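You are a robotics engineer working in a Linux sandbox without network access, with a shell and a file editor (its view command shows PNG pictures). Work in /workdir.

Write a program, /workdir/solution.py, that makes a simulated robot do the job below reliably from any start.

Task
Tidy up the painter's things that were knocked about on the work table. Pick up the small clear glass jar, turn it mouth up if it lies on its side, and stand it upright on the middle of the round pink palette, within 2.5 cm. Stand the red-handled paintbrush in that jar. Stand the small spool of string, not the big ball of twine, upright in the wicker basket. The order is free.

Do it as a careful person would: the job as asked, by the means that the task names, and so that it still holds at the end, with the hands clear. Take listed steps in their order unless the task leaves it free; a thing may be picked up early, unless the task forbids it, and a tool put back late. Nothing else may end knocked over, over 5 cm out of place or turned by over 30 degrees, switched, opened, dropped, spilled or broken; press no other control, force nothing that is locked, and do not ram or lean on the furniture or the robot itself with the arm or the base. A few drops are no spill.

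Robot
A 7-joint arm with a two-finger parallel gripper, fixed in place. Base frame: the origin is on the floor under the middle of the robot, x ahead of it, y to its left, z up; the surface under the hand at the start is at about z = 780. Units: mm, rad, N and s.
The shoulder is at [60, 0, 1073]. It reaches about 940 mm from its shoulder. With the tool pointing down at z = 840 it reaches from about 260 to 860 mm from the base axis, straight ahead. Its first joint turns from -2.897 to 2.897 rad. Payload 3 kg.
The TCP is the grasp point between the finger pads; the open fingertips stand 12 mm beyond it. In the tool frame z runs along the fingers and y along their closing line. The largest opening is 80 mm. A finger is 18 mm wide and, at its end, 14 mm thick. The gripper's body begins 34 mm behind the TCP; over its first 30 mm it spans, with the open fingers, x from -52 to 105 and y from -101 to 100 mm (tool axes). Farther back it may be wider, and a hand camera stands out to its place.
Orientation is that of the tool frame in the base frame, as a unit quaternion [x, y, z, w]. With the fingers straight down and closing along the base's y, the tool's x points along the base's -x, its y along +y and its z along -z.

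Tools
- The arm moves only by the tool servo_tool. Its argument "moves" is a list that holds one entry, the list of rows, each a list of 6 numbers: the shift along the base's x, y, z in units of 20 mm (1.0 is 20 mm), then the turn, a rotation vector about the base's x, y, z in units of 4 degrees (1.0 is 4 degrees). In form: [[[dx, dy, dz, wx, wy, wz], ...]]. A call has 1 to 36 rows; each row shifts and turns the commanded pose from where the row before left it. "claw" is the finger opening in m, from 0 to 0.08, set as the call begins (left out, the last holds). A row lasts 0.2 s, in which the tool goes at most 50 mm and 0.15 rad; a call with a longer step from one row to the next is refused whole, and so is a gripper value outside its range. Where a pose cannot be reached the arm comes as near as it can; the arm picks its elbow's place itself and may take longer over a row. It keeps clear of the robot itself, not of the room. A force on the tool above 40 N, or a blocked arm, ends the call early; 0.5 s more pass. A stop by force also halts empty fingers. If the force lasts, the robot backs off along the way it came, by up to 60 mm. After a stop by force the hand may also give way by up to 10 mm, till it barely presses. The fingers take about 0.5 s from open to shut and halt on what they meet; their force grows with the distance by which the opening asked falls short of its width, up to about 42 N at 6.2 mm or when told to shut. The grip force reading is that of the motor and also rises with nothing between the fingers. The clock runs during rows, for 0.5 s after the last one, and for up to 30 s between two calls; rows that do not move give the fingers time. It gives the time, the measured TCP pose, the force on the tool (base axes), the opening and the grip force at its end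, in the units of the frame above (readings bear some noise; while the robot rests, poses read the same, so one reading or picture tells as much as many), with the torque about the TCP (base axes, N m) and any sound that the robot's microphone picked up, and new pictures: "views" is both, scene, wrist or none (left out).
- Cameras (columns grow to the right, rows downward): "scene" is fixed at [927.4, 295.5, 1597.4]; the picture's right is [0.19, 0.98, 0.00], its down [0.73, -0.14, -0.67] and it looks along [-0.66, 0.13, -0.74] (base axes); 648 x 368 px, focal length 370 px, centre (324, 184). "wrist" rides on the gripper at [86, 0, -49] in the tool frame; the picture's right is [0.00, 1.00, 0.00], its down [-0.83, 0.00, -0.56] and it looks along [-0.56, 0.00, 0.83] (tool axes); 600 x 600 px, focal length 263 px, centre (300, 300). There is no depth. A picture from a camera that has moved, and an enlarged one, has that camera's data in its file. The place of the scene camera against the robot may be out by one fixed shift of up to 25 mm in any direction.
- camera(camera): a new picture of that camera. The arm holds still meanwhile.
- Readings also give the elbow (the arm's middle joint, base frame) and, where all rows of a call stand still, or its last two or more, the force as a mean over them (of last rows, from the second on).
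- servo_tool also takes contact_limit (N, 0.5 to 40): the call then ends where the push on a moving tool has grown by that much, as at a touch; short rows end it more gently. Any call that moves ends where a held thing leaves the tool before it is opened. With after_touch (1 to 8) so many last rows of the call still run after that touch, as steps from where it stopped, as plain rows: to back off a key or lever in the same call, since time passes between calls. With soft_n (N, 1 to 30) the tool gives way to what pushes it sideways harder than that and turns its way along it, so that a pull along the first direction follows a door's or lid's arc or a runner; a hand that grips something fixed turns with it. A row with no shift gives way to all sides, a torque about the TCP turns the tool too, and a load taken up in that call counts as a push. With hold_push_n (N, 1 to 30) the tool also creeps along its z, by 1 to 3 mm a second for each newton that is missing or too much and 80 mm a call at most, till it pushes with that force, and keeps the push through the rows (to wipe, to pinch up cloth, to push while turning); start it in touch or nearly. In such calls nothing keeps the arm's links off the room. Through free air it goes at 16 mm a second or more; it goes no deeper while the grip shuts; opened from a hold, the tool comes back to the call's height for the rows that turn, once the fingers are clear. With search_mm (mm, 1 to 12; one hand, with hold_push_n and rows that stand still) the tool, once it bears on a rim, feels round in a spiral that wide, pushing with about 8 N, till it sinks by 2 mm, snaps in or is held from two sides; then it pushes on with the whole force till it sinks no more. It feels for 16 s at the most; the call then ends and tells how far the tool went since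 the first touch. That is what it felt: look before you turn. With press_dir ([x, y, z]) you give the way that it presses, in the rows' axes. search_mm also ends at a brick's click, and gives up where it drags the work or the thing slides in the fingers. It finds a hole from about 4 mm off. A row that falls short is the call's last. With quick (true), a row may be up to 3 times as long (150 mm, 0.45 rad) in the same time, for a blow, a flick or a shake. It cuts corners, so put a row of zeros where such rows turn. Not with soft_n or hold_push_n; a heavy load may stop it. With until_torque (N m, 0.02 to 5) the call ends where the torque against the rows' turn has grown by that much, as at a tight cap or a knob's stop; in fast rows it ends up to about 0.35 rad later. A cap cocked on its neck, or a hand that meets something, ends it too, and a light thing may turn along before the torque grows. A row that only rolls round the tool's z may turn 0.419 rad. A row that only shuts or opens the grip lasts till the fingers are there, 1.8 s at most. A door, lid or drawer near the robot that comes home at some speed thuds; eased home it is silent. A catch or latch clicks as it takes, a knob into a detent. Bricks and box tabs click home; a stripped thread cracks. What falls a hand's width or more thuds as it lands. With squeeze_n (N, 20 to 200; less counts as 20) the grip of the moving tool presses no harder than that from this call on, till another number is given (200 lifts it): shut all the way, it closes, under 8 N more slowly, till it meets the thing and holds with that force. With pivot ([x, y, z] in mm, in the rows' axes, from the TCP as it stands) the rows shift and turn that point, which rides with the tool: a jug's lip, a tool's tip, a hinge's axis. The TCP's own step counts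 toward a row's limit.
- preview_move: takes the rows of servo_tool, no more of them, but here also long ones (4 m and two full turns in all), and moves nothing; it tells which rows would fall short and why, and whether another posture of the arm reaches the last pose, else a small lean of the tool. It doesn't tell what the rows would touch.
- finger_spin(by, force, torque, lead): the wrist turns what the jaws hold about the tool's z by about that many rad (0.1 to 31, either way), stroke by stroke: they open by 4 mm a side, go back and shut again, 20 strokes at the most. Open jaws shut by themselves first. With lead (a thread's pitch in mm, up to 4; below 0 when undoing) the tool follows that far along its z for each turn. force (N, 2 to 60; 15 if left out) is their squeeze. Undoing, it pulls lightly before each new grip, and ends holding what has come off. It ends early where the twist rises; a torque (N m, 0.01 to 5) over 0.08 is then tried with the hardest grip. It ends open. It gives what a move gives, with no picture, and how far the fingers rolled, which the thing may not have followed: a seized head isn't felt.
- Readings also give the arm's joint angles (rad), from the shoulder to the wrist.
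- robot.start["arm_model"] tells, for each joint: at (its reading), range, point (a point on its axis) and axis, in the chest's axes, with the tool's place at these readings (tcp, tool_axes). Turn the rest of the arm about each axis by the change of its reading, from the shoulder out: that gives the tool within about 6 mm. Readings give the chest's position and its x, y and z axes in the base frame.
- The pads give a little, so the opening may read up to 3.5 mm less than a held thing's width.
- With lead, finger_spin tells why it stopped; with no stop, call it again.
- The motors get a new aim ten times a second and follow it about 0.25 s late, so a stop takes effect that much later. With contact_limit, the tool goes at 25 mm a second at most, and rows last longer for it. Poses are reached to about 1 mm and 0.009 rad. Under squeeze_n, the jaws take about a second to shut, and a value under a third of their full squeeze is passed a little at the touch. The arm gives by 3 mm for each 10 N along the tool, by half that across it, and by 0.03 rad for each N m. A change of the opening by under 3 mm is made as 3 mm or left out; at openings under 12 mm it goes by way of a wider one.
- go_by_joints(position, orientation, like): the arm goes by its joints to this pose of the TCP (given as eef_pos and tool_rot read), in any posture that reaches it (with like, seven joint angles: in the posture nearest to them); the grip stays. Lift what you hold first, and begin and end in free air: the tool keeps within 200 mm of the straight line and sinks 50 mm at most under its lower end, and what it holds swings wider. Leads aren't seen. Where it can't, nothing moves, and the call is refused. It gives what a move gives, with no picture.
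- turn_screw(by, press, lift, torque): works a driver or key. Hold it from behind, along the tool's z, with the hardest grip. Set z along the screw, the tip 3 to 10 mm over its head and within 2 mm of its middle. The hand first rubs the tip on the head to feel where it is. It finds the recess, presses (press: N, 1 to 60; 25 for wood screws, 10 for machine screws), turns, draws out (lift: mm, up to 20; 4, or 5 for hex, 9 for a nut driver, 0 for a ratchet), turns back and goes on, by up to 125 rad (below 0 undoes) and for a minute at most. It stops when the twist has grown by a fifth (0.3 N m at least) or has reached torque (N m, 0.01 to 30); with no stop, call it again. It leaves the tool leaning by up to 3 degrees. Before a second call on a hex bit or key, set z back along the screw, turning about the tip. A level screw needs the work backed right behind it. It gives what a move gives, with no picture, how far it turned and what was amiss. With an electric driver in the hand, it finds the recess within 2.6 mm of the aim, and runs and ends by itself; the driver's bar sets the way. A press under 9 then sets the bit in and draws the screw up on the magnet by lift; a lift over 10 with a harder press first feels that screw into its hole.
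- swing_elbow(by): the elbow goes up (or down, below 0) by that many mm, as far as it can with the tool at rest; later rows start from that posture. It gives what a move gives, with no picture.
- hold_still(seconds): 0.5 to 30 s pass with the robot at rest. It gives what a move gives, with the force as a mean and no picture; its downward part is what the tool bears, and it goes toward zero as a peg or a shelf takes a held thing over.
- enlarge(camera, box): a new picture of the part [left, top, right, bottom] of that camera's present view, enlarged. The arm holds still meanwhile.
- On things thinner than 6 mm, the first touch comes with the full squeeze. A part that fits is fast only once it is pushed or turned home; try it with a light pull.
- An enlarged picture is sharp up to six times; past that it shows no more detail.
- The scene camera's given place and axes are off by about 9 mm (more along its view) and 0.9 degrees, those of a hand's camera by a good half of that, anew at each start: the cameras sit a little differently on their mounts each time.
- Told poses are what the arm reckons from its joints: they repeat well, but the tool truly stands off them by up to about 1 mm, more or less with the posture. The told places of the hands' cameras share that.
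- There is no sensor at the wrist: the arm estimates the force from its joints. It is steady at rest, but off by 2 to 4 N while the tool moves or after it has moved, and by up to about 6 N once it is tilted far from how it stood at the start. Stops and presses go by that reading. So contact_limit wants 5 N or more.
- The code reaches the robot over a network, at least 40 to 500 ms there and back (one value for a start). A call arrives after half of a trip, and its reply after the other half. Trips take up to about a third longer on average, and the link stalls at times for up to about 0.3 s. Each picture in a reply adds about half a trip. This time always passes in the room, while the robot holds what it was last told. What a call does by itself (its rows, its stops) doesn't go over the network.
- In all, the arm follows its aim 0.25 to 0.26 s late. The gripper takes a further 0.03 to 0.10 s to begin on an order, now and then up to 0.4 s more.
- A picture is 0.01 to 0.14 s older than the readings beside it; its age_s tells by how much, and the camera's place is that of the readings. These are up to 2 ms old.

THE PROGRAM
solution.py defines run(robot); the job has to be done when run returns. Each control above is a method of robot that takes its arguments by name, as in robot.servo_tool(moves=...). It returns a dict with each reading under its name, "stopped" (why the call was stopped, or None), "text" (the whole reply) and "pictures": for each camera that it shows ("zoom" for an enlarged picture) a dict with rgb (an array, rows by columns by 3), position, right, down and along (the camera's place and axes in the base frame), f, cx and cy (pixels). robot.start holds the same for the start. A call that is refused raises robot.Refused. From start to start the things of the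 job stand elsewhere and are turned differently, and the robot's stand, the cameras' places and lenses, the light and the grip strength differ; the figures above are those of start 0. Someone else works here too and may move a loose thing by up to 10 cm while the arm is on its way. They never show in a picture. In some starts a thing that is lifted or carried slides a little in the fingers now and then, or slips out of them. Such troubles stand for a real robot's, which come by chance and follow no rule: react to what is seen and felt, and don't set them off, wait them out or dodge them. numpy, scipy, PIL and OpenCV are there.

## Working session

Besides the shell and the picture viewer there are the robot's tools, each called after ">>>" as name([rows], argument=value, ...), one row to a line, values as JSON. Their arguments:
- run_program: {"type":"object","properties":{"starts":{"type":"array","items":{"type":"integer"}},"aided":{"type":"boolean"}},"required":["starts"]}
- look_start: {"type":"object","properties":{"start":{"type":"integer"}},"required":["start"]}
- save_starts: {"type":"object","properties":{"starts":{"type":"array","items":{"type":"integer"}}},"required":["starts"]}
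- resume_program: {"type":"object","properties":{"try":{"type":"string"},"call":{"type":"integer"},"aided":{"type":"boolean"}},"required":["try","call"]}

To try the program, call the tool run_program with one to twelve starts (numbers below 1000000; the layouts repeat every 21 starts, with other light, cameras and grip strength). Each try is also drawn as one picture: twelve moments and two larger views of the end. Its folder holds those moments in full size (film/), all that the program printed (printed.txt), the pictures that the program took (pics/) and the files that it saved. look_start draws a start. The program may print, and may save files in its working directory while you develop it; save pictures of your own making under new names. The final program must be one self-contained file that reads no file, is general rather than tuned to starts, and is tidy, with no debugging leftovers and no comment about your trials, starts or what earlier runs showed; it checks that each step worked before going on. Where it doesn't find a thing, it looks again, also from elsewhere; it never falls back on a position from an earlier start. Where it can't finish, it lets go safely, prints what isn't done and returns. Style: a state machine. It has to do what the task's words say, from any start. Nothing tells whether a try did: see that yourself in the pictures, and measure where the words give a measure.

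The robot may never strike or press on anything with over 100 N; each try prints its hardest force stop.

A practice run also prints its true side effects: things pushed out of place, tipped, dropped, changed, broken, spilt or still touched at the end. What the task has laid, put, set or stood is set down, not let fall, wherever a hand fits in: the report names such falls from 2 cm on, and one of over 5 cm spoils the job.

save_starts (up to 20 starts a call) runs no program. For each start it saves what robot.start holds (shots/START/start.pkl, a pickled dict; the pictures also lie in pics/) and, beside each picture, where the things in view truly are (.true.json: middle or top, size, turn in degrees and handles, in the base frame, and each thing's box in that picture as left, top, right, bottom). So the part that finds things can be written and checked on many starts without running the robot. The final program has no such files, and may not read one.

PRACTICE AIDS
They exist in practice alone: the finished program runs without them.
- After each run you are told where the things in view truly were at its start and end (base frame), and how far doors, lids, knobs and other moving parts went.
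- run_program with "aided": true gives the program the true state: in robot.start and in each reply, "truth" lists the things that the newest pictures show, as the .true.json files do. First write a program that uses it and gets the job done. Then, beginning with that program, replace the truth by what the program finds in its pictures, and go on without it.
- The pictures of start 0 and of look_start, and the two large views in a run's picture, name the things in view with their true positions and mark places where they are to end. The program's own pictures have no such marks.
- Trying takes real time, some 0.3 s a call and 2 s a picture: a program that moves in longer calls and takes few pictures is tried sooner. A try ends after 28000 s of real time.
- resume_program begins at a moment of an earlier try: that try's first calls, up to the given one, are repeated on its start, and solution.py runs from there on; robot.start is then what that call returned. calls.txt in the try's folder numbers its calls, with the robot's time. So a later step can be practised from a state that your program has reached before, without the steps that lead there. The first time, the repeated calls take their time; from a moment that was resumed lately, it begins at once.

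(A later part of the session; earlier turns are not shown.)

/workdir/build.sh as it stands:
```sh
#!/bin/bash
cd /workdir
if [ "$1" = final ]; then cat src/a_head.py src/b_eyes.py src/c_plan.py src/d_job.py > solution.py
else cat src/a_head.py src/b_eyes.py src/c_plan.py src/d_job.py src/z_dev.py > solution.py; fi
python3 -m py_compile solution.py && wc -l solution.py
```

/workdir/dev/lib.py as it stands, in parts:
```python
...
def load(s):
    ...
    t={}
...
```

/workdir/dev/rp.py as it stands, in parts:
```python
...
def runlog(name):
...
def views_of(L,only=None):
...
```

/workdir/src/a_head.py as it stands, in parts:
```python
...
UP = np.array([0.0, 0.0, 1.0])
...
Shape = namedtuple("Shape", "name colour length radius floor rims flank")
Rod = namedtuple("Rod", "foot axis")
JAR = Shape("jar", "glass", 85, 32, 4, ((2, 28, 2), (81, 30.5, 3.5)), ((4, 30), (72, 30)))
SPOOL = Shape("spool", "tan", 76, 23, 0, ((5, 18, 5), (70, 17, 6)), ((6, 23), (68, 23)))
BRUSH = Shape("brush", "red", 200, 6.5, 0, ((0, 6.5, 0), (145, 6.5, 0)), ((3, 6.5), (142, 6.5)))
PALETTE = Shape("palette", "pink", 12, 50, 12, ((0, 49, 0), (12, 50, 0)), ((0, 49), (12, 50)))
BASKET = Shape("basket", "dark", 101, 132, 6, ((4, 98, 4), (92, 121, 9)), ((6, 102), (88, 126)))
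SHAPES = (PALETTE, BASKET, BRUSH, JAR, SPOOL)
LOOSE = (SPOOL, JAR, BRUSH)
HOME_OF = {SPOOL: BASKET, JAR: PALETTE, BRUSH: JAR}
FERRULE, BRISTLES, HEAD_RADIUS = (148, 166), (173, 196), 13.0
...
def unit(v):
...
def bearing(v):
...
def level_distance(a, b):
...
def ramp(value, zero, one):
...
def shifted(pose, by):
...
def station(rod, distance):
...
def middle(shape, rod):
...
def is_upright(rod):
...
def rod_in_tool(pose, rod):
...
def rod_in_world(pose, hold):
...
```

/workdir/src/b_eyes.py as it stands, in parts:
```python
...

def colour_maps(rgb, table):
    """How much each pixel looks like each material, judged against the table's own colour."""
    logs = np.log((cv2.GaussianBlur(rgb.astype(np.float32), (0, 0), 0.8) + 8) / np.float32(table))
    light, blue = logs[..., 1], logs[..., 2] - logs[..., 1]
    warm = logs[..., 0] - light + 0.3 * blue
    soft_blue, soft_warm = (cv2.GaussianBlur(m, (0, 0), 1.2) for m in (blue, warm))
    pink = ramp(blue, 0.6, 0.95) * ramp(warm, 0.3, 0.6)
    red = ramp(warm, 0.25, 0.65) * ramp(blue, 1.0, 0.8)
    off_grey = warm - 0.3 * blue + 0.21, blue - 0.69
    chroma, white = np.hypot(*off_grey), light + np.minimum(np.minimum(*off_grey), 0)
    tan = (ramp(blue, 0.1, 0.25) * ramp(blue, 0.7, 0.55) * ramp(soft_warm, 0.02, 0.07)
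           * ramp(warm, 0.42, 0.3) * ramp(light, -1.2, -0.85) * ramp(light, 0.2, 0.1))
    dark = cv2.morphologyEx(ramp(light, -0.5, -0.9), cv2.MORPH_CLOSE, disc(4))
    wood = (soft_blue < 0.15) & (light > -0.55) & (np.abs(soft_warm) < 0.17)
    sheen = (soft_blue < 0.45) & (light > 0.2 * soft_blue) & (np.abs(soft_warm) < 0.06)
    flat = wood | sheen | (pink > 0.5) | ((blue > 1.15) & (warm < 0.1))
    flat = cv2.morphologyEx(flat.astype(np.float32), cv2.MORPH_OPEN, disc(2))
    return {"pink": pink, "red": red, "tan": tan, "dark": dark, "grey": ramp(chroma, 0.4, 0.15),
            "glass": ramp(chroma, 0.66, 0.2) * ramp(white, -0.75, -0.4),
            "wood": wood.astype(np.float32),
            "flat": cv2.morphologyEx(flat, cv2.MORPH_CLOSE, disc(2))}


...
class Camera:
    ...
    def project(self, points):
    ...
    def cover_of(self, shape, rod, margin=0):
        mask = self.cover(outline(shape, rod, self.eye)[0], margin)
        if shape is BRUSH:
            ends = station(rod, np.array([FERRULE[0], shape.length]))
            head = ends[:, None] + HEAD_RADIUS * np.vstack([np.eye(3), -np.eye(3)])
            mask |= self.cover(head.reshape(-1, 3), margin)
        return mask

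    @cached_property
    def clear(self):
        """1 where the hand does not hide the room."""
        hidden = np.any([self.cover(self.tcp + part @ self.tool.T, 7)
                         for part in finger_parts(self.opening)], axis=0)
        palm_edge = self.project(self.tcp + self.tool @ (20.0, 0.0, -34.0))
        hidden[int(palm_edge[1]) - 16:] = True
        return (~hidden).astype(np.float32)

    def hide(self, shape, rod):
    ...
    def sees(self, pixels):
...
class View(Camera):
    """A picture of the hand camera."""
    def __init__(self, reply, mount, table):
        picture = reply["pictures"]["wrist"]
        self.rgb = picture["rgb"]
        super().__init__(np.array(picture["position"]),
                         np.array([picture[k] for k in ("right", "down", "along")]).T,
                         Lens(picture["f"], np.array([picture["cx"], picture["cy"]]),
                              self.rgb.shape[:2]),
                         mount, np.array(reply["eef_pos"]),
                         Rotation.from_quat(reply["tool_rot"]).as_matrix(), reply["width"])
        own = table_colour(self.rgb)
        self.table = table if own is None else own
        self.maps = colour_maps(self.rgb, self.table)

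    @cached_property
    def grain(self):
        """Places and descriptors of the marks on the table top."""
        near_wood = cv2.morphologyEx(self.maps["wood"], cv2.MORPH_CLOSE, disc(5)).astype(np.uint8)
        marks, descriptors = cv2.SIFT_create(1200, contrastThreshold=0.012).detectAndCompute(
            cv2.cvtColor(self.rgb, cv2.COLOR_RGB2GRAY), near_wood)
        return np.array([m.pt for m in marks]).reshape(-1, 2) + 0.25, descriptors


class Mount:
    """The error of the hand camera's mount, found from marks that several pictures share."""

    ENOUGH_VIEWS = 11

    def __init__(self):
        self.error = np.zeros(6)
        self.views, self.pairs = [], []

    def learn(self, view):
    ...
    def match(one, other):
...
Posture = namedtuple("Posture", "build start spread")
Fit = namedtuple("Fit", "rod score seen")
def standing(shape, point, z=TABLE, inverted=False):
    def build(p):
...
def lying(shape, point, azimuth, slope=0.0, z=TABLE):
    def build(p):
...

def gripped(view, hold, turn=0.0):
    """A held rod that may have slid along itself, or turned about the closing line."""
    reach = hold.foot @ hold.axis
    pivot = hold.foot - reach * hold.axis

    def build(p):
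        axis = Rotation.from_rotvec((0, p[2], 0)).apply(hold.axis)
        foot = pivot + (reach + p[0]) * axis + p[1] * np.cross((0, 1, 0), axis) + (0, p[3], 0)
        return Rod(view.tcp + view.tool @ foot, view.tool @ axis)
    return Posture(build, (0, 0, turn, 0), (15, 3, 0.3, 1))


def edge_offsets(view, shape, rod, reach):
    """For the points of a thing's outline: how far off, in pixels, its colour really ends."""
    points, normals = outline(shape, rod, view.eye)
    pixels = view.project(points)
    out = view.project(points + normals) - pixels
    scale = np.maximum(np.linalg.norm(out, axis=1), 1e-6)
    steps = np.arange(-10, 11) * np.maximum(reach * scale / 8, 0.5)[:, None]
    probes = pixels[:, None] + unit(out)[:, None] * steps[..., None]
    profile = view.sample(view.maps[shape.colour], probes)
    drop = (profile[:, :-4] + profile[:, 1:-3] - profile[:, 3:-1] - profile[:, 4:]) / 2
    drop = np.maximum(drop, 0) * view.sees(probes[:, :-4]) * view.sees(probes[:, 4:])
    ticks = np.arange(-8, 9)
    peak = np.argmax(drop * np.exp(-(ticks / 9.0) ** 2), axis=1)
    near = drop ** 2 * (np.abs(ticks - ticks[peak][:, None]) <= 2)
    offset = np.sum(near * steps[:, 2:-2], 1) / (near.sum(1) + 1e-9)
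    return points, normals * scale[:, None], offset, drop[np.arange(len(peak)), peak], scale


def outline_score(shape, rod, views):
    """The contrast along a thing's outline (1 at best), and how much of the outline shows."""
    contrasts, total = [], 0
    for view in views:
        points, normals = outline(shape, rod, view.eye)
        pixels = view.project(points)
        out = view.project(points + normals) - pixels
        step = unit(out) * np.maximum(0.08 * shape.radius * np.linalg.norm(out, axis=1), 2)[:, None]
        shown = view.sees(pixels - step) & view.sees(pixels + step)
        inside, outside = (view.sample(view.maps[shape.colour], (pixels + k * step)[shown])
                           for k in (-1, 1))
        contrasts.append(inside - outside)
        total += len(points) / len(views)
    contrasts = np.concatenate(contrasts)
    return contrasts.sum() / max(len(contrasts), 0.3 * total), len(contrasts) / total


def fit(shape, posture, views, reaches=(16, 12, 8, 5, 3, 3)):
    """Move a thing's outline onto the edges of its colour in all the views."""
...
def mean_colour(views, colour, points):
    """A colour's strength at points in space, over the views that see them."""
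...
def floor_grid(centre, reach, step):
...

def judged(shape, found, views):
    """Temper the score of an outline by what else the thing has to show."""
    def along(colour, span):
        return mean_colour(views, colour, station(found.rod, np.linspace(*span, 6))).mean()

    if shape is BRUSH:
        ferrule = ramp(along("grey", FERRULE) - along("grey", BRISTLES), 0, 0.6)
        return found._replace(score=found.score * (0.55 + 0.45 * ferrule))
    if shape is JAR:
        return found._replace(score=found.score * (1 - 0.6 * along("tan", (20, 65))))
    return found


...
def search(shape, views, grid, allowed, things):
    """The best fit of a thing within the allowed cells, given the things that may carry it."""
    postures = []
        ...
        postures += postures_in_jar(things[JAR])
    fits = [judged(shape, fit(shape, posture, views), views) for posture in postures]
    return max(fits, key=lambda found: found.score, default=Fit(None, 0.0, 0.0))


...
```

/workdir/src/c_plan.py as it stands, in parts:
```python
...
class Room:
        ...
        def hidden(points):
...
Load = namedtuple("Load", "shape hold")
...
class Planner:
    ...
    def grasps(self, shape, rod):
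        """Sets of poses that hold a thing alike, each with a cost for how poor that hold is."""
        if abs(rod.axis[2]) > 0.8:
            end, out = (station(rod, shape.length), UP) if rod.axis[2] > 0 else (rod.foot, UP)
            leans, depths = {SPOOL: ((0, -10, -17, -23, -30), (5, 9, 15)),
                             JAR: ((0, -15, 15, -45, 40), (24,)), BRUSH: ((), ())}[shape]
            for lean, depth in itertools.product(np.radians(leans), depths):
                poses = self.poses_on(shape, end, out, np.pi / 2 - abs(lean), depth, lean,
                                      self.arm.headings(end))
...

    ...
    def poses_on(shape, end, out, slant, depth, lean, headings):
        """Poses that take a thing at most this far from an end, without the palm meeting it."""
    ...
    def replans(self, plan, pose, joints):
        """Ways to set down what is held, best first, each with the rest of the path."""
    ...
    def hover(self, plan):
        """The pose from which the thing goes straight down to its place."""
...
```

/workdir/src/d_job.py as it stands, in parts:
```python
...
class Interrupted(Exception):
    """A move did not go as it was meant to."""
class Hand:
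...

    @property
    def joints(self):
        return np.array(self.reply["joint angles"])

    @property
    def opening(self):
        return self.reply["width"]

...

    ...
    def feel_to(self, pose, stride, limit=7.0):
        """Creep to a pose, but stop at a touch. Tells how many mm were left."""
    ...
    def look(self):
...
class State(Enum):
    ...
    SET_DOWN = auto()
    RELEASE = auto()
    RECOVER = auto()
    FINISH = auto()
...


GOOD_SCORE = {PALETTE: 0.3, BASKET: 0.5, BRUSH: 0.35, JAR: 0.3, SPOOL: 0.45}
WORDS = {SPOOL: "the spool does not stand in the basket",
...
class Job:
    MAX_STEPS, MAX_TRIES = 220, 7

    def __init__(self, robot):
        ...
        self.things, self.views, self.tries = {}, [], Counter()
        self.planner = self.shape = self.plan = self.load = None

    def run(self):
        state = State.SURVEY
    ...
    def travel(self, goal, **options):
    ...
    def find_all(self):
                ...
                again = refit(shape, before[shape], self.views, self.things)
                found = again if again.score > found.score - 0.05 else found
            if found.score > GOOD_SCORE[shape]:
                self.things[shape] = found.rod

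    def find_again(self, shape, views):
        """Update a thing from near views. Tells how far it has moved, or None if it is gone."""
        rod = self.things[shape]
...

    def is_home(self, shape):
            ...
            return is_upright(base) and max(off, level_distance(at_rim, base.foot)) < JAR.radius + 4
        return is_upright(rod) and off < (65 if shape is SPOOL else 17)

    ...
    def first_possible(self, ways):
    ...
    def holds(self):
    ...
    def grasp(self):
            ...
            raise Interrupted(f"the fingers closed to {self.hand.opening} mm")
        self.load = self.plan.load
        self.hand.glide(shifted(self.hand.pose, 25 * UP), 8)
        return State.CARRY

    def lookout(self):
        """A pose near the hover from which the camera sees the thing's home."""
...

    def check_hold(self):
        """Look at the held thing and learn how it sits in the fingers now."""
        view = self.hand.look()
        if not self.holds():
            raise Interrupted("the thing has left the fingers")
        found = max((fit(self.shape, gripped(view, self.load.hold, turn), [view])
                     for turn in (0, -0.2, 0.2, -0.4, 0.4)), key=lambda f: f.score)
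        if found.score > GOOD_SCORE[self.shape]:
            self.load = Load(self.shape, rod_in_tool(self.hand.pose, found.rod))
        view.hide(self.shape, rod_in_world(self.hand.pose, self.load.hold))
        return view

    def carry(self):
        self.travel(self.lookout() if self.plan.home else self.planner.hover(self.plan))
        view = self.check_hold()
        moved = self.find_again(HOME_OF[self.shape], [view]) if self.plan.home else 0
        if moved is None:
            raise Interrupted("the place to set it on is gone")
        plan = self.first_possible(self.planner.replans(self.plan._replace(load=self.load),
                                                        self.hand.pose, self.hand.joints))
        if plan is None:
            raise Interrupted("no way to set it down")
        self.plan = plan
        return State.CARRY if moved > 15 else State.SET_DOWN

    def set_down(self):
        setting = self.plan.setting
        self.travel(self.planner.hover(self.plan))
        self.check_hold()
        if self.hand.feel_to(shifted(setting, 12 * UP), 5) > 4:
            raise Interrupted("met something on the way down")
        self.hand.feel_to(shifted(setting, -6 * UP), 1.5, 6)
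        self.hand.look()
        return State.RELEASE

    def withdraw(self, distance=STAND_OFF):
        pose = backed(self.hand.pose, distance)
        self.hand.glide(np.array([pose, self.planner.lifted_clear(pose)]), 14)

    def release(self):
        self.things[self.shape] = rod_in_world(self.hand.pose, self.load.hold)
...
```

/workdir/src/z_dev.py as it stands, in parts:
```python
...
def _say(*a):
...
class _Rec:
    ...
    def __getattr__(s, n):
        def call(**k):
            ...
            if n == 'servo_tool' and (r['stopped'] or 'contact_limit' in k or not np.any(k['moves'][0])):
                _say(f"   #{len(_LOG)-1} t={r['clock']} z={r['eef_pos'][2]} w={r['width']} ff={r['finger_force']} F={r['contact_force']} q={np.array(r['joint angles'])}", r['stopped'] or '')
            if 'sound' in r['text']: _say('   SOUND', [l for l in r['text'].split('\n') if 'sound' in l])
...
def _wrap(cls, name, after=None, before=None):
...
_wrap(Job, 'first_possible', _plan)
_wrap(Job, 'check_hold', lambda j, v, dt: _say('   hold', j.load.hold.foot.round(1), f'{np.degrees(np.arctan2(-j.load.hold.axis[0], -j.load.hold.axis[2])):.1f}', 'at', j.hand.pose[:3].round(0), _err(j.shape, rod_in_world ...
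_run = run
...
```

View /workdir/dev/t.png

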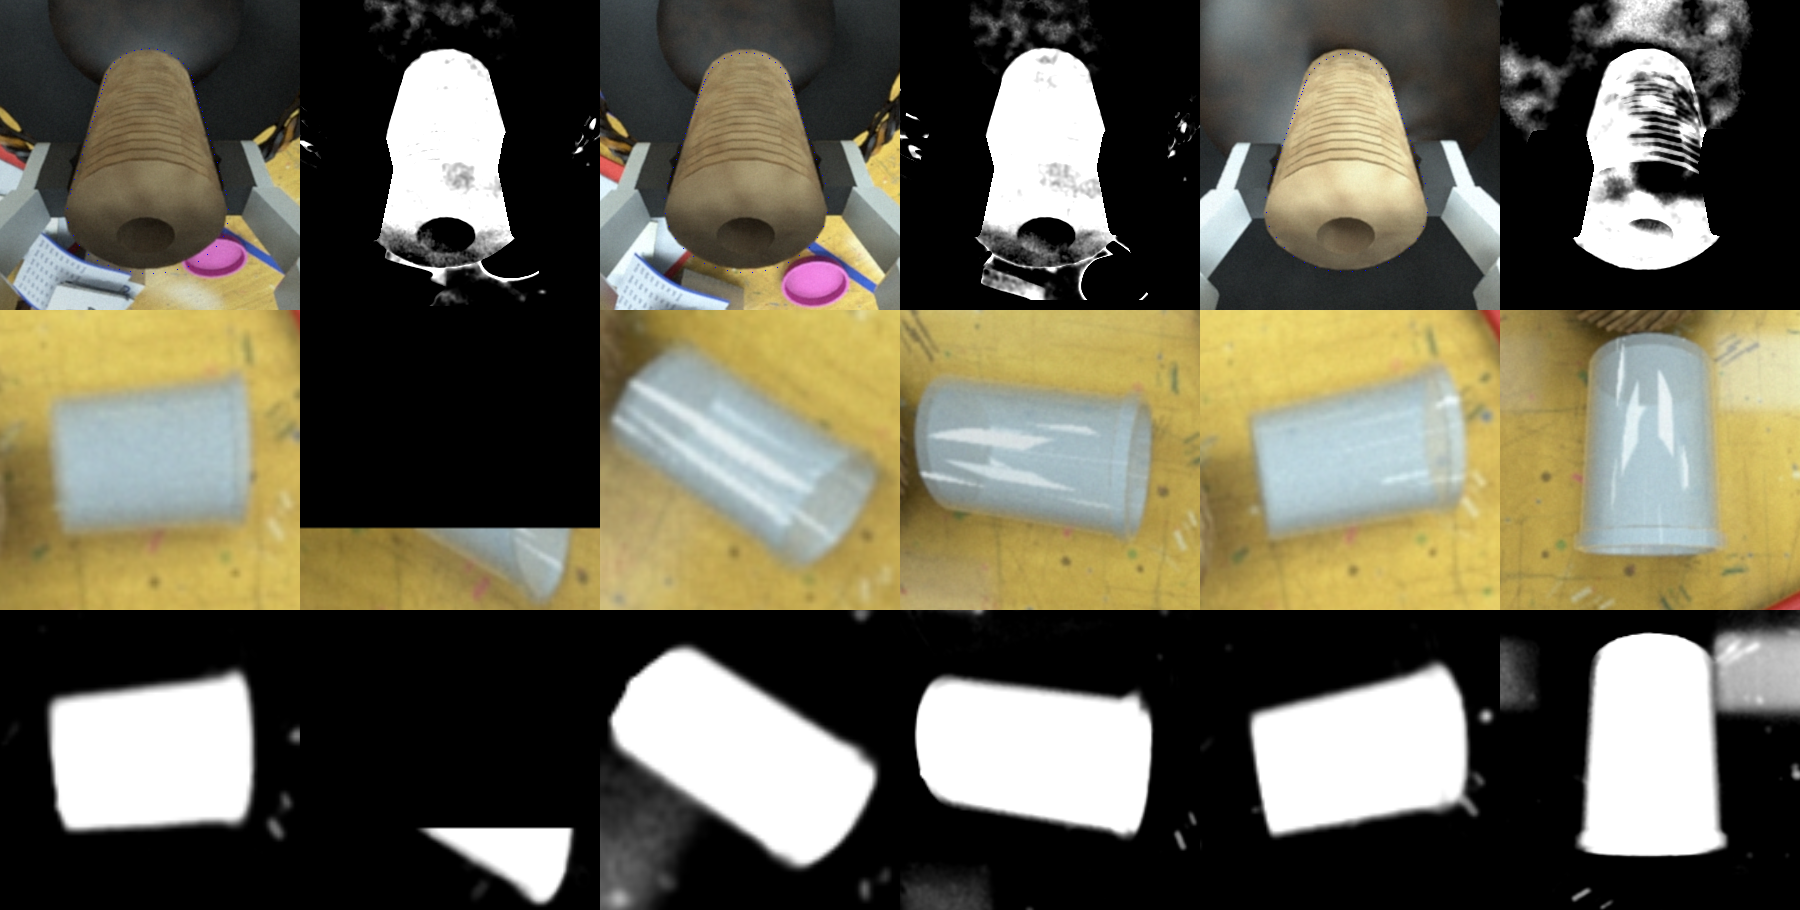

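```bash
cd /workdir; python3 - <<'EOF'
import re
p='src/a_head.py'; s=open(p).read()
s=s.replace('''SHAPES = (PALETTE,''','''LIP = Shape("lip", "glass", 85, 34, 0, ((80, 31, 3), (81, 31, 3)), ((80, 34), (81, 34)))
SHAPES = (PALETTE,''')
s=s.replace('''def colour_maps(rgb, table):
    """How much each pixel looks like each material, judged against the table's own colour."""
    logs = np.log((cv2.GaussianBlur(rgb.astype(np.float32), (0, 0), 0.8) + 8) / np.float32(table))
''','''XX''') if False else s
open(p,'w').write(s)
p='src/b_eyes.py'; s=open(p).read()
s=s.replace('''def colour_maps(rgb, table):
    """How much each pixel looks like each material, judged against the table's own colour."""
    logs = np.log((cv2.GaussianBlur(rgb.astype(np.float32), (0, 0), 0.8) + 8) / np.float32(table))
''','''def log_colours(rgb, table):
    return np.log((cv2.GaussianBlur(rgb.astype(np.float32), (0, 0), 0.8) + 8) / np.float32(table))


def colour_maps(rgb, table):
    """How much each pixel looks like each material, judged against the table's own colour."""
    logs = log_colours(rgb, table)
''')
s=s.replace('''        self.maps = colour_maps(self.rgb, self.table)

''','''        self.maps = colour_maps(self.rgb, self.table)

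    def contrast(self, shape, inner, outer):
        """How surely a thing ends between these pixels, and which of them can be seen."""
        colour = self.maps[shape.colour]
        return (self.sample(colour, inner) - self.sample(colour, outer),
                self.sees(inner) & self.sees(outer))

''')
s=s.replace('''class Mount:
''','''class HeldView:
    """A view of the held thing. It lies in the hand's shade, so any edge counts for it."""

    def __init__(self, view):
        self.view, self.eye, self.project = view, view.eye, view.project
        self.channels = cv2.split(log_colours(view.rgb, view.table))

    def contrast(self, shape, inner, outer):
        sample, colour = self.view.sample, self.view.maps[shape.colour]
        edge = np.linalg.norm([sample(c, inner) - sample(c, outer) for c in self.channels], axis=0)
        own = np.maximum(sample(colour, inner) - sample(colour, outer), 0)
        rows = np.stack([inner[..., 1], outer[..., 1]])
        return (0.65 * np.tanh(edge / 0.3) + 0.35 * own,
                (rows.min(0) > 0) & (rows.max(0) < self.view.palm_row))


class Mount:
''')
s=s.replace('''    @cached_property
    def clear(self):''','''    @property
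    def palm_row(self):
        return int(self.project(self.tcp + self.tool @ (20.0, 0.0, -34.0))[1]) - 16

    @cached_property
    def clear(self):''')
s=s.replace('''        palm_edge = self.project(self.tcp + self.tool @ (20.0, 0.0, -34.0))
        hidden[int(palm_edge[1]) - 16:] = True
''','''        hidden[self.palm_row:] = True
''')
s=s.replace('''    profile = view.sample(view.maps[shape.colour], probes)
    drop = (profile[:, :-4] + profile[:, 1:-3] - profile[:, 3:-1] - profile[:, 4:]) / 2
    drop = np.maximum(drop, 0) * view.sees(probes[:, :-4]) * view.sees(probes[:, 4:])
''','''    drop, shown = view.contrast(shape, probes[:, :-3], probes[:, 3:])
    drop = np.maximum(drop[:, :-1] + drop[:, 1:], 0) / 2 * shown[:, :-1] * shown[:, 1:]
''')
s=s.replace('''        shown = view.sees(pixels - step) & view.sees(pixels + step)
        inside, outside = (view.sample(view.maps[shape.colour], (pixels + k * step)[shown])
                           for k in (-1, 1))
        contrasts.append(inside - outside)
        total += len(points) / len(views)
    contrasts = np.concatenate(contrasts)
    return contrasts.sum() / max(len(contrasts), 0.3 * total), len(contrasts) / total
''','''        contrast, shown = view.contrast(shape, pixels - step, pixels + step)
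        contrasts.append(contrast[shown])
        total += len(points) / len(views)
    contrasts = np.concatenate(contrasts)
    enough = min(0.35 * len(views), 1.2) * total
    return contrasts.sum() / max(len(contrasts), enough), len(contrasts) / total
''')
s=s.replace('''        return found._replace(score=found.score * (1 - 0.6 * along("tan", (20, 65))))
    return found
''','''        if is_upright(found.rod):
            found = found._replace(score=max(found.score, outline_score(LIP, found.rod, views)[0]))
        elif abs(found.rod.axis[2]) < 0.7:
            found = found._replace(score=found.score * (1 + 0.12 * lip_bulge(found.rod, views)))
        return found._replace(score=found.score * (1 - 0.6 * along("tan", (20, 65))))
    return found


def lip_bulge(rod, views):
    """How much wider a lying jar is at its mouth than at its foot, from -1 to 1."""
    bulges = []
    for view in views:
        stations = station(rod, np.array([[79.0, 81.0], [4.0, 6.0]]))[:, :, None, None]
        aside = unit(np.cross(rod.axis, view.eye - rod.foot))
        pixels = view.project(stations + np.multiply.outer([[-31.0, -33.0], [31.0, 33.0]], aside))
        if view.sees(pixels).all():
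            mouth, foot = view.sample(view.maps["glass"], pixels)
            bulges.append(mouth.mean() - foot.mean())
    return np.clip(2 * np.mean(bulges), -1, 1) if bulges else 0.0
''')
open(p,'w').write(s)
EOF
cat > dev/t4.py <<'EOF'
exec(open('/workdir/dev/rp.py').read())
L=runlog('005'); V=views_of(L,[25,28,31,35,37,39,41,47,49,52,58,61,64,68,70,72,74,76,78])
def hold_test(k,sh,rod):
    v=V[k]; hold=Rod((rod.foot-v.tcp)@v.tool,rod.axis@v.tool); H=HeldView(v)
    out=[]
    for sl in (0,-8,8):
      for turn in (0,-.15,.15):
        h=Rod(hold.foot+sl*hold.axis,hold.axis)
        f=fit(sh,gripped(v,h,turn),[H],(8,5,3,2,2)); out.append((round(float(f.score),2),(middle(sh,f.rod)-middle(sh,rod)).round(1).tolist(),round(float(np.degrees(np.arccos(f.rod.axis[2]))),1)))
    print(k,sorted(out,reverse=True)[:4], 'nominal',out[0])
for k in (25,28,31): hold_test(k,SPOOL,Rod(np.array(V[k].truth['string spool']['centre'])-38*UP,UP))
for k in (58,61,64): hold_test(k,JAR,Rod(np.array(V[k].truth['brush jar']['centre'])-42.5*UP,UP))
for ks in ((68,70,72,74),(76,78),(76,),(78,)):
  ws=[V[k] for k in ks]
  for inv in (False,True):
    f=fit(JAR,standing(JAR,np.array([517,238.]),792,inv),ws); print(ks,inv,f.rod.foot,f.score,judged(JAR,f,ws).score,fit(LIP,standing(LIP,np.array([517,238.]),792,inv),ws))
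for ks in ((2,4,6,8),(47,49),(47,),(49,),(52,)):
  ws=[V[k] for k in ks]
  print(ks,[(round(float(f.score),2),round(float(lip_bulge(f.rod,ws)),2),f.rod.axis[2].round(2)) for a in (1,-1) for f in [fit(JAR,lying(JAR,np.array([481,-13.]),a*np.pi/2),ws)]])
for s in (11,15):
    o=dict(pickle.load(open(f'/workdir/runs/004_start{s}/data.pkl','rb')))
    T={}
    for r in o.values():
        for t in r['truth']: T.setdefault(t['name'],t)
    m=Mount(); W={}
    for k,r in o.items():
        W[k]=View(r,m.error,None); m.learn(W[k])
    c=np.array(T['brush jar']['centre']); print(T['brush jar'])
    for ks in (('s0','s1','s2','s3'),('jar1','jar2')):
        ws=[W[k] for k in ks]
        if s==11: print(ks,(f:=fit(JAR,standing(JAR,c),ws)).rod.foot-c,f.score,judged(JAR,f,ws).score,(f:=fit(LIP,standing(LIP,c),ws)).rod.foot-c,f.score)
        else:
            g=floor_grid(c,200,4.); r=search(JAR,ws,g,np.ones(g.shape[:2]),{}).rod
            print(ks,[(round(float(f.score),2),round(float(lip_bulge(f.rod,ws)),2),f.rod.axis.round(2),middle(JAR,f.rod)-c) for a in (0,np.pi) for f in [fit(JAR,lying(JAR,c,bearing(r.axis)+a),ws)]])
EOF
python3 dev/t4.py
```

```text
25 [(0.94, [0.5, 0.9, -0.9], 0.4), (0.94, [0.5, 0.9, -0.9], 0.3), (0.94, [0.5, 0.9, -0.9], 0.3), (0.94, [0.5, 0.9, -0.9], 0.3)] nominal (0.94, [0.5, 0.9, -0.9], 0.3)
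28 [(0.95, [-0.1, 0.3, -1.0], 5.9), (0.95, [-0.1, 0.3, -1.0], 5.9), (0.95, [-0.1, 0.3, -1.0], 5.9), (0.95, [-0.1, 0.3, -1.0], 5.9)] nominal (0.95, [-0.1, 0.3, -1.0], 5.9)
31 [(0.95, [0.8, -0.2, -0.2], 5.6), (0.95, [0.8, -0.2, -0.2], 5.6), (0.95, [0.8, -0.2, -0.2], 5.5), (0.95, [0.8, -0.3, -0.1], 5.6)] nominal (0.95, [0.8, -0.3, -0.1], 5.5)
58 [(0.76, [-0.1, -0.3, -0.4], 1.1), (0.76, [-0.2, -0.4, -0.4], 0.2), (0.75, [-0.3, 0.0, -0.7], 1.8), (0.75, [-0.3, -0.3, -0.5], 0.3)] nominal (0.74, [-0.3, 0.1, -0.8], 1.7)
61 [(0.79, [-0.1, -0.8, -0.4], 2.1), (0.78, [-0.5, -0.3, -1.1], 0.2), (0.77, [-0.3, -0.4, -0.9], 1.3), (0.77, [-0.4, 0.1, -1.1], 2.5)] nominal (0.76, [-0.7, 0.4, -1.5], 2.0)
64 [(0.77, [-0.6, -1.0, -0.3], 2.1), (0.77, [-0.6, -1.0, -0.3], 2.1), (0.76, [-1.2, -0.2, -1.0], 0.7), (0.75, [-0.8, -0.4, -0.7], 2.4)] nominal (0.75, [-0.9, -0.5, -0.7], 1.8)
(68, 70, 72, 74) False [515.41 241.99 792.  ] 0.53982943 0.5363601205893896 Fit(rod=Rod(foot=array([514.1 , 243.46, 792.  ]), axis=array([0., 0., 1.])), score=np.float32(0.6243795), seen=4.0)
(68, 70, 72, 74) True [517.66 240.01 877.  ] 0.32753953 0.32466477934887805 Fit(rod=Rod(foot=array([519.93, 243.11, 877.  ]), axis=array([-0., -0., -1.])), score=np.float32(0.28427786), seen=4.0)
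(76, 78) False [514.66 242.07 792.  ] 0.40835142 0.7720173001289368 Fit(rod=Rod(foot=array([514.14, 242.78, 792.  ]), axis=array([0., 0., 1.])), score=np.float32(0.8235609), seen=2.0)
(76, 78) True [515.45 237.23 877.  ] 0.173755 0.1737550050020218 Fit(rod=Rod(foot=array([518.15, 238.32, 877.  ]), axis=array([-0., -0., -1.])), score=np.float32(0.2235929), seen=2.0)
(76,) False [514.98 241.65 792.  ] 0.37633023 0.8201591372489929 Fit(rod=Rod(foot=array([514.73, 241.87, 792.  ]), axis=array([0., 0., 1.])), score=np.float32(0.8370954), seen=1.0)
(76,) True [517.52 237.99 877.  ] 0.13719554 0.13719554245471954 Fit(rod=Rod(foot=array([517.29, 238.79, 877.  ]), axis=array([-0., -0., -1.])), score=np.float32(0.22111529), seen=1.0)
(78,) False [513.82 244.4  792.  ] 0.32964835 0.8035588264465332 Fit(rod=Rod(foot=array([513.7 , 243.88, 792.  ]), axis=array([0., 0., 1.])), score=np.float32(0.8252846), seen=1.0)
(78,) True [517.98 246.77 877.  ] 0.47072038 0.4707203805446625 Fit(rod=Rod(foot=array([518.52, 237.24, 877.  ]), axis=array([-0., -0., -1.])), score=np.float32(0.24976037), seen=1.0)
(2, 4, 6, 8) [(0.85, 0.52, np.float64(0.03)), (0.79, -0.54, np.float64(-0.01))]
(47, 49) [(0.77, 0.56, np.float64(0.06)), (0.76, -0.61, np.float64(-0.03))]
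(47,) [(0.77, 0.61, np.float64(0.07)), (0.78, -0.61, np.float64(-0.03))]
(49,) [(0.83, 0.64, np.float64(-0.01)), (0.79, -0.64, np.float64(0.03))]
(52,) [(0.83, 0.48, np.float64(0.07)), (0.82, -0.8, np.float64(-0.03))]
{'name': 'brush jar', 'centre': [527.0, 313.0, 823.0], 'size': [64.0, 64.0, 85.0], 'yaw': 135.0, 'tilt': 0, 'foot_top_z': [780.0, 865.0]}
('s0', 's1', 's2', 's3') [  2.29  -3.5  -43.  ] 0.6181922 0.6118321567378804 [  1.73  -3.34 -43.  ] 0.672709
('jar1', 'jar2') [  1.95  -0.33 -43.  ] 0.40534148 0.6712960600049256 [  0.54  -1.26 -43.  ] 0.78235376
{'name': 'brush jar', 'centre': [484.0, 213.0, 819.0], 'size': [64.0, 64.0, 85.0], 'yaw': 56.0, 'tilt': 75, 'foot_top_z': [773.0, 866.0]}
('s0', 's1', 's2', 's3') [(0.88, 0.63, array([-0.02,  0.96,  0.26]), array([-0.4 ,  1.09,  1.1 ])), (0.82, -0.62, array([ 0.02, -0.97, -0.24]), array([-0.26,  1.97,  0.48]))]
('jar1', 'jar2') [(0.84, 1.0, array([-0.02,  0.96,  0.28]), array([-0.43,  1.38,  1.84])), (0.49, -0.55, array([ 0.12, -0.97,  0.2 ]), array([-0.03,  7.8 , -0.98]))]
```

```bash
cd /workdir; python3 - <<'EOF'
p='src/b_eyes.py'; s=open(p).read()
a=s.index('def judged('); b=s.index('def lip_bulge(')
s=s[:a]+'''def appraise(shape, posture, views):
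    """Fit a thing, and temper the score of its outline by what else it has to show."""
    mouth_up = shape is JAR and is_upright(posture.build(posture.start))
    rod, score, seen = fit(LIP if mouth_up else shape, posture, views)

    def along(colour, span):
        return mean_colour(views, colour, station(rod, np.linspace(*span, 6))).mean()

    if shape is BRUSH:
        score *= 0.55 + 0.45 * ramp(along("grey", FERRULE) - along("grey", BRISTLES), 0, 0.6)
    if shape is JAR:
        if mouth_up:
            score = 0.7 * score + 0.3 * outline_score(JAR, rod, views)[0]
        elif abs(rod.axis[2]) < 0.7:
            score *= 0.9 + 0.2 * lip_bulge(rod, views)
        score *= 1 - 0.6 * along("tan", (20, 65))
    return Fit(rod, score, seen)


'''+s[b:]
s=s.replace("judged(shape, fit(shape, posture, views), views)","appraise(shape, posture, views)")
open(p,'w').write(s)

p='src/c_plan.py'; s=open(p).read()
s=s.replace("        if abs(rod.axis[2]) > 0.8:\n","        if abs(rod.axis[2]) > 0.8 and shape is not BRUSH:\n")
s=s.replace('''            end, out = (station(rod, shape.length), UP) if rod.axis[2] > 0 else (rod.foot, UP)
''','''            end = station(rod, shape.length) if rod.axis[2] > 0 else rod.foot
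''').replace('''(24,)), BRUSH: ((), ())}[shape]''','''(24,))}[shape]''').replace("self.poses_on(shape, end, out, np.pi / 2 - abs(lean)","self.poses_on(shape, end, UP, np.pi / 2 - abs(lean)")
open(p,'w').write(s)

p='src/d_job.py'; s=open(p).read()
s=s.replace('''                found = again if again.score > found.score - 0.05 else found
''','''                far = found.rod and level_distance(found.rod.foot, again.rod.foot) > 200
                if again.score > max(found.score - (0.25 if far else 0.03), GOOD_SCORE[shape]):
                    found = again
''')
s=s.replace('''    def find_again(self, shape, views):
        """Update a thing from near views. Tells how far it has moved, or None if it is gone."""''','''    def find_again(self, shape, views, tolerance=0.0):
        """Update a thing from near views. Tells how far it has moved, or None if it is gone."""''')
s=s.replace('''        self.things[shape] = found.rod
        return max(np.linalg.norm(station(found.rod, s) - station(rod, s)) for s in (0, shape.length))
''','''        ends = np.array([0, shape.rims[1][0]])
        moved = np.linalg.norm(station(found.rod, ends) - station(rod, ends), axis=1).max()
        if moved > tolerance:
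            self.things[shape] = found.rod
        return moved
''')
s=s.replace("return is_upright(rod) and off < (65 if shape is SPOOL else 17)","return is_upright(rod) and off < (65 if shape is SPOOL else 19)")
a=s.index('    def check_hold(self):'); b=s.index('    def withdraw(')
s=s[:a]+'''    def check_hold(self):
        """Look at the held thing and learn how it sits in the fingers now."""
        view = self.hand.look()
        if not self.holds():
            raise Interrupted("the thing has left the fingers")
        shape, hold = self.load
        close_up = [HeldView(view)]
        found = fit(shape, gripped(view, hold), close_up, (5, 3, 3, 2, 2))
        if found.score < SURE_HOLD[shape]:
            others = [fit(shape, gripped(view, hold, slide, turn), close_up, (8, 5, 3, 2, 2))
                      for slide in (0, -12, 12) for turn in (0, -0.2, 0.2, -0.45, 0.45)]
            found = max([found._replace(score=found.score + 0.04)] + others, key=lambda f: f.score)
        if found.score > 0.7 * SURE_HOLD[shape]:
            self.load = Load(shape, rod_in_tool(self.hand.pose, found.rod))
        view.hide(shape, rod_in_world(self.hand.pose, self.load.hold))
        return view

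    def replan(self):
        plan = self.first_possible(self.planner.replans(self.plan._replace(load=self.load),
                                                        self.hand.pose, self.hand.joints))
        if plan is None:
            raise Interrupted("no way to set it down")
        self.plan = plan

    def has_slid(self):
        ends = np.array([0, self.shape.rims[1][0]])
        return np.abs(station(self.load.hold, ends) - station(self.plan.load.hold, ends)).max() > 4

    def carry(self):
        self.carries += 1
        if self.carries > self.MAX_CARRIES:
            return State.PUT_BACK
        self.travel(self.lookout() if self.plan.home else self.planner.hover(self.plan))
        view = self.check_hold()
        moved = self.find_again(HOME_OF[self.shape], [view], 9) if self.plan.home else 0
        if moved is None:
            raise Interrupted("the place to set it on is gone")
        self.replan()
        return State.CARRY if moved > 15 else State.SET_DOWN

    def set_down(self):
        self.travel(self.planner.hover(self.plan))
        view = self.check_hold()
        if self.plan.home and (self.find_again(HOME_OF[self.shape], [view], 12) or 0) > 12:
            return State.CARRY
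        if self.has_slid():
            self.replan()
            self.travel(self.planner.hover(self.plan))
        self.lower_onto(self.plan.setting)
        return State.RELEASE

    def lower_onto(self, setting):
        """Go down until the thing bears on something, about where it should."""
        if self.hand.feel_to(shifted(setting, 14 * UP), 5) > 4:
            raise Interrupted("met something on the way down")
        for _ in range(2):
            left = self.hand.feel_to(shifted(setting, -16 * UP), 1.5, 6)
            if left < 21:
                break
        if not self.holds():
            raise Interrupted("the thing has left the fingers")
        self.hand.look()

    def put_back(self):
        self.travel(shifted(self.plan.grasp, 40 * UP))
        self.hand.feel_to(shifted(self.plan.grasp, -3 * UP), 2)
        return State.RELEASE

'''+s[b:]
s=s.replace("    RELEASE = auto()\n","    PUT_BACK = auto()\n    RELEASE = auto()\n")
s=s.replace("MAX_STEPS, MAX_TRIES = 220, 7","MAX_STEPS, MAX_TRIES, MAX_CARRIES = 220, 7, 5")
s=s.replace("        self.planner = self.shape = self.plan = self.load = None\n","        self.planner = self.shape = self.plan = self.load = None\n        self.carries = 0\n")
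s=s.replace("        self.load = self.plan.load\n","        self.load, self.carries = self.plan.load, 0\n")
s=s.replace("GOOD_SCORE = {PALETTE: 0.3, BASKET: 0.5, BRUSH: 0.35, JAR: 0.3, SPOOL: 0.45}","GOOD_SCORE = {PALETTE: 0.3, BASKET: 0.5, BRUSH: 0.35, JAR: 0.4, SPOOL: 0.5}\nSURE_HOLD = {BRUSH: 0.85, JAR: 0.72, SPOOL: 0.88}")
open(p,'w').write(s)

p='src/b_eyes.py'; s=open(p).read()
s=s.replace("def gripped(view, hold, turn=0.0):","def gripped(view, hold, slide=0.0, turn=0.0):").replace("Posture(build, (0, 0, turn, 0), (15, 3, 0.3, 1))","Posture(build, (slide, 0, turn, 0), (15, 3, 0.3, 1))")
open(p,'w').write(s)

p='src/z_dev.py'; s=open(p).read()
s=s.replace("_wrap(Job, 'check_hold', lambda j, v, dt: _say('   hold', ","_wrap(Job, 'check_hold', lambda j, v, dt: _say('   hold', f'sc {outline_score(j.shape, rod_in_world(j.hand.pose, j.load.hold), [HeldView(v)])[0]:.2f}', ")
s=s.replace("r['stopped'] or '')","(r['stopped'] or '')[:110])")
open(p,'w').write(s)
EOF
./build.sh
cat > dev/show.sh <<'EOF'
#!/bin/bash
# compact dev.txt: drops fits that are good and close to the truth
python3 - "$@" <<'PY'
import sys,re,glob
for a in sys.argv[1:]:
    d=glob.glob(f'/workdir/runs/{a}*')[0]; print('=====',d.split('/')[-1]); out=[]
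    for l in open(d+'/dev.txt').read().split('\n'):
        m=re.match(r'\s+(search|refit) (\w+) ([\d.]+).*err \[([^\]]*)\]',l)
        if m:
            e=max(abs(float(x)) for x in m[4].split())
            if float(m[3])>0.55 and e<(6 if m[2]=='basket' else 4): continue
        l=re.sub(r' +',' ',l).replace('[ ','[').replace(' ]',']')
        if re.match(r' #',l):
            if 'stopped' not in l and 'ff=0' in l: continue
            l=re.sub(r' (t=\S+|ff=\S+|q=\[.*?\])','',l).replace('the force on the tool changed by as much as was asked','touch')
            l=re.sub(r'; the commanded.*','',l)
        if re.match(r'[A-Z_]+ #',l):
            w=l.split(); l=w[0][:4]+w[1]+(':'+w[-1] if w[0]=='INSPECT' else '')
            if out and re.match(r'[A-Z_]{4}#',out[-1]): out[-1]+=' '+l; continue
        out.append(l[:200])
    print('\n'.join(out))
PY
EOF
chmod +x dev/show.sh
```

```text
1411 solution.py
```

>>> run_program(starts=[4,11,15], aided=true)

```text
start 4: the program ran to its end; ended at 688 s after 368 calls; force stops 0; side effects: none; picture: runs/006_start4/film.png
truly, at the start (base frame, mm): brush jar middle [481.0, -14.0, 811.0], turned 4.0 degrees; round palette middle [517.0, 239.0, 786.0], turned -16.0 degrees; string spool middle [338.0, 304.0, 818.0], turned -31.0 degrees; wicker basket top [869.0, 56.0, 786.0], turned -20.0 degrees; wash brush middle [423.0, 66.0, 786.0], turned 26.0 degrees; wash brush jar top [481.0, -52.0, 810.0], turned 4.0 degrees; twine ball middle [490.0, -136.0, 829.0], turned 90.0 degrees
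truly, at the end (base frame, mm): brush jar middle [517.0, 239.0, 834.0], turned 70.0 degrees; round palette middle [517.0, 239.0, 786.0], turned -16.0 degrees; string spool middle [866.0, 56.0, 824.0], turned -15.0 degrees; wicker basket top [869.0, 56.0, 786.0], turned -20.0 degrees; wash brush middle [423.0, 61.0, 786.0], turned 27.0 degrees; wash brush jar top [517.0, 239.0, 796.0], turned 70.0 degrees; twine offcut middle [410.0, 504.0, 782.0]
truly, parts that move: stickered laptop lid turns from 0 (shut) to 135 (open) degrees: 107 at the start, 107 to 107 on the way, 107 at the end
carry was interrupted: the place to set it on is gone
carry was interrupted: the place to set it on is gone
carry was interrupted: the place to set it on is gone
carry was interrupted: the place to set it on is gone
carry was interrupted: the place to set it on is gone
carry was interrupted: the place to set it on is gone
carry was interrupted: the place to set it on is gone
carry was interrupted: the place to set it on is gone
carry was interrupted: the place to set it on is gone
carry was interrupted: the place to set it on is gone
carry was interrupted: the place to set it on is gone
carry was interrupted: the place to set it on is gone
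carry was interrupted: the place to set it on is gone
carry was interrupted: the place to set it on is gone
carry was interrupted: the place to set it on is gone
carry was interrupted: no way to set it down
carry was interrupted: no way to set it down
carry was interrupted: no way to set it down
carry was interrupted: no way to set it down
carry was interrupted: no way to set it down
carry was interrupted: no way to set it down
carry was interrupted: no way to set it down
carry was interrupted: no way to set it down
carry was interrupted: no way to set it down
carry was interrupted: no way to set it down
carry was interrupted: no way to set it down
carry was interrupted: no way to set it down
carry was interrupted: no way to set it down
carry was interrupted: no way to set it down
carry was interrupted: no way to set it down
carry was interrupted: no way to set it down
carry was interrupted: no way to set it down
carry was interrupted: no way to set it down
carry was interrupted: no way to set it down
carry was interrupted: no way to set it down
Not done: the brush does not stand in the jar

start 11: the program ran to its end; ended at 339 s after 196 calls; force stops 0; side effects: none; picture: runs/006_start11/film.png
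truly, at the start (base frame, mm): brush jar middle [527.0, 313.0, 823.0], turned 135.0 degrees; round palette middle [397.0, 476.0, 786.0], turned 15.0 degrees; string spool middle [74.0, 465.0, 818.0], turned 20.0 degrees; wicker basket top [679.0, 584.0, 786.0], turned 167.0 degrees; wash brush middle [246.0, 455.0, 786.0], turned -175.0 degrees; twine ball middle [583.0, 250.0, 829.0], turned 138.0 degrees
truly, at the end (base frame, mm): brush jar middle [397.0, 476.0, 834.0], turned 142.0 degrees; round palette middle [397.0, 476.0, 786.0], turned 15.0 degrees; string spool middle [675.0, 581.0, 824.0], turned 0.0 degrees; wicker basket top [679.0, 584.0, 786.0], turned 167.0 degrees; wash brush middle [423.0, 469.0, 887.0], turned -18.0 degrees; wash brush jar top [397.0, 476.0, 796.0], turned 142.0 degrees; twine offcut middle [75.0, 646.0, 782.0]
truly, parts that move: stickered laptop lid turns from 0 (shut) to 135 (open) degrees: 107 at the start, 107 to 107 on the way, 107 at the end
carry was interrupted: stopped in row 4: the held thing left the tool; the commanded pose is now the measured one
carry was interrupted: the place to set it on is gone
carry was interrupted: the place to set it on is gone
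carry was interrupted: the place to set it on is gone
carry was interrupted: the place to set it on is gone
Done.

start 15: the program ran to its end; ended at 331 s after 155 calls; force stops 0; side effects: none; picture: runs/006_start15/film.png
truly, at the start (base frame, mm): brush jar middle [484.0, 213.0, 819.0], turned 56.0 degrees; round palette middle [465.0, 272.0, 786.0], turned -174.0 degrees; string spool middle [294.0, 403.0, 818.0], turned -159.0 degrees; wicker basket top [925.0, 237.0, 786.0], turned 40.0 degrees; wash brush middle [301.0, 181.0, 786.0], turned 61.0 degrees; wash brush jar top [485.0, 176.0, 810.0], turned 56.0 degrees; twine ball middle [490.0, 67.0, 829.0], turned 91.0 degrees
truly, at the end (base frame, mm): brush jar middle [464.0, 271.0, 834.0], turned -172.0 degrees; round palette middle [465.0, 273.0, 786.0], turned -174.0 degrees; string spool middle [875.0, 223.0, 824.0], turned -152.0 degrees; wicker basket top [925.0, 237.0, 786.0], turned 40.0 degrees; wash brush middle [462.0, 271.0, 896.0], turned 14.0 degrees; stickered laptop lid middle [805.0, -170.0, 876.0], turned to 107.0 degrees (shut 0.0, open 135.0)
truly, parts that move: stickered laptop lid turns from 0 (shut) to 135 (open) degrees: 107 at the start, 107 to 107 on the way, 107 at the end
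grasp was interrupted: the fingers closed to 0.0 mm
Not done: the brush does not stand in the jar
```

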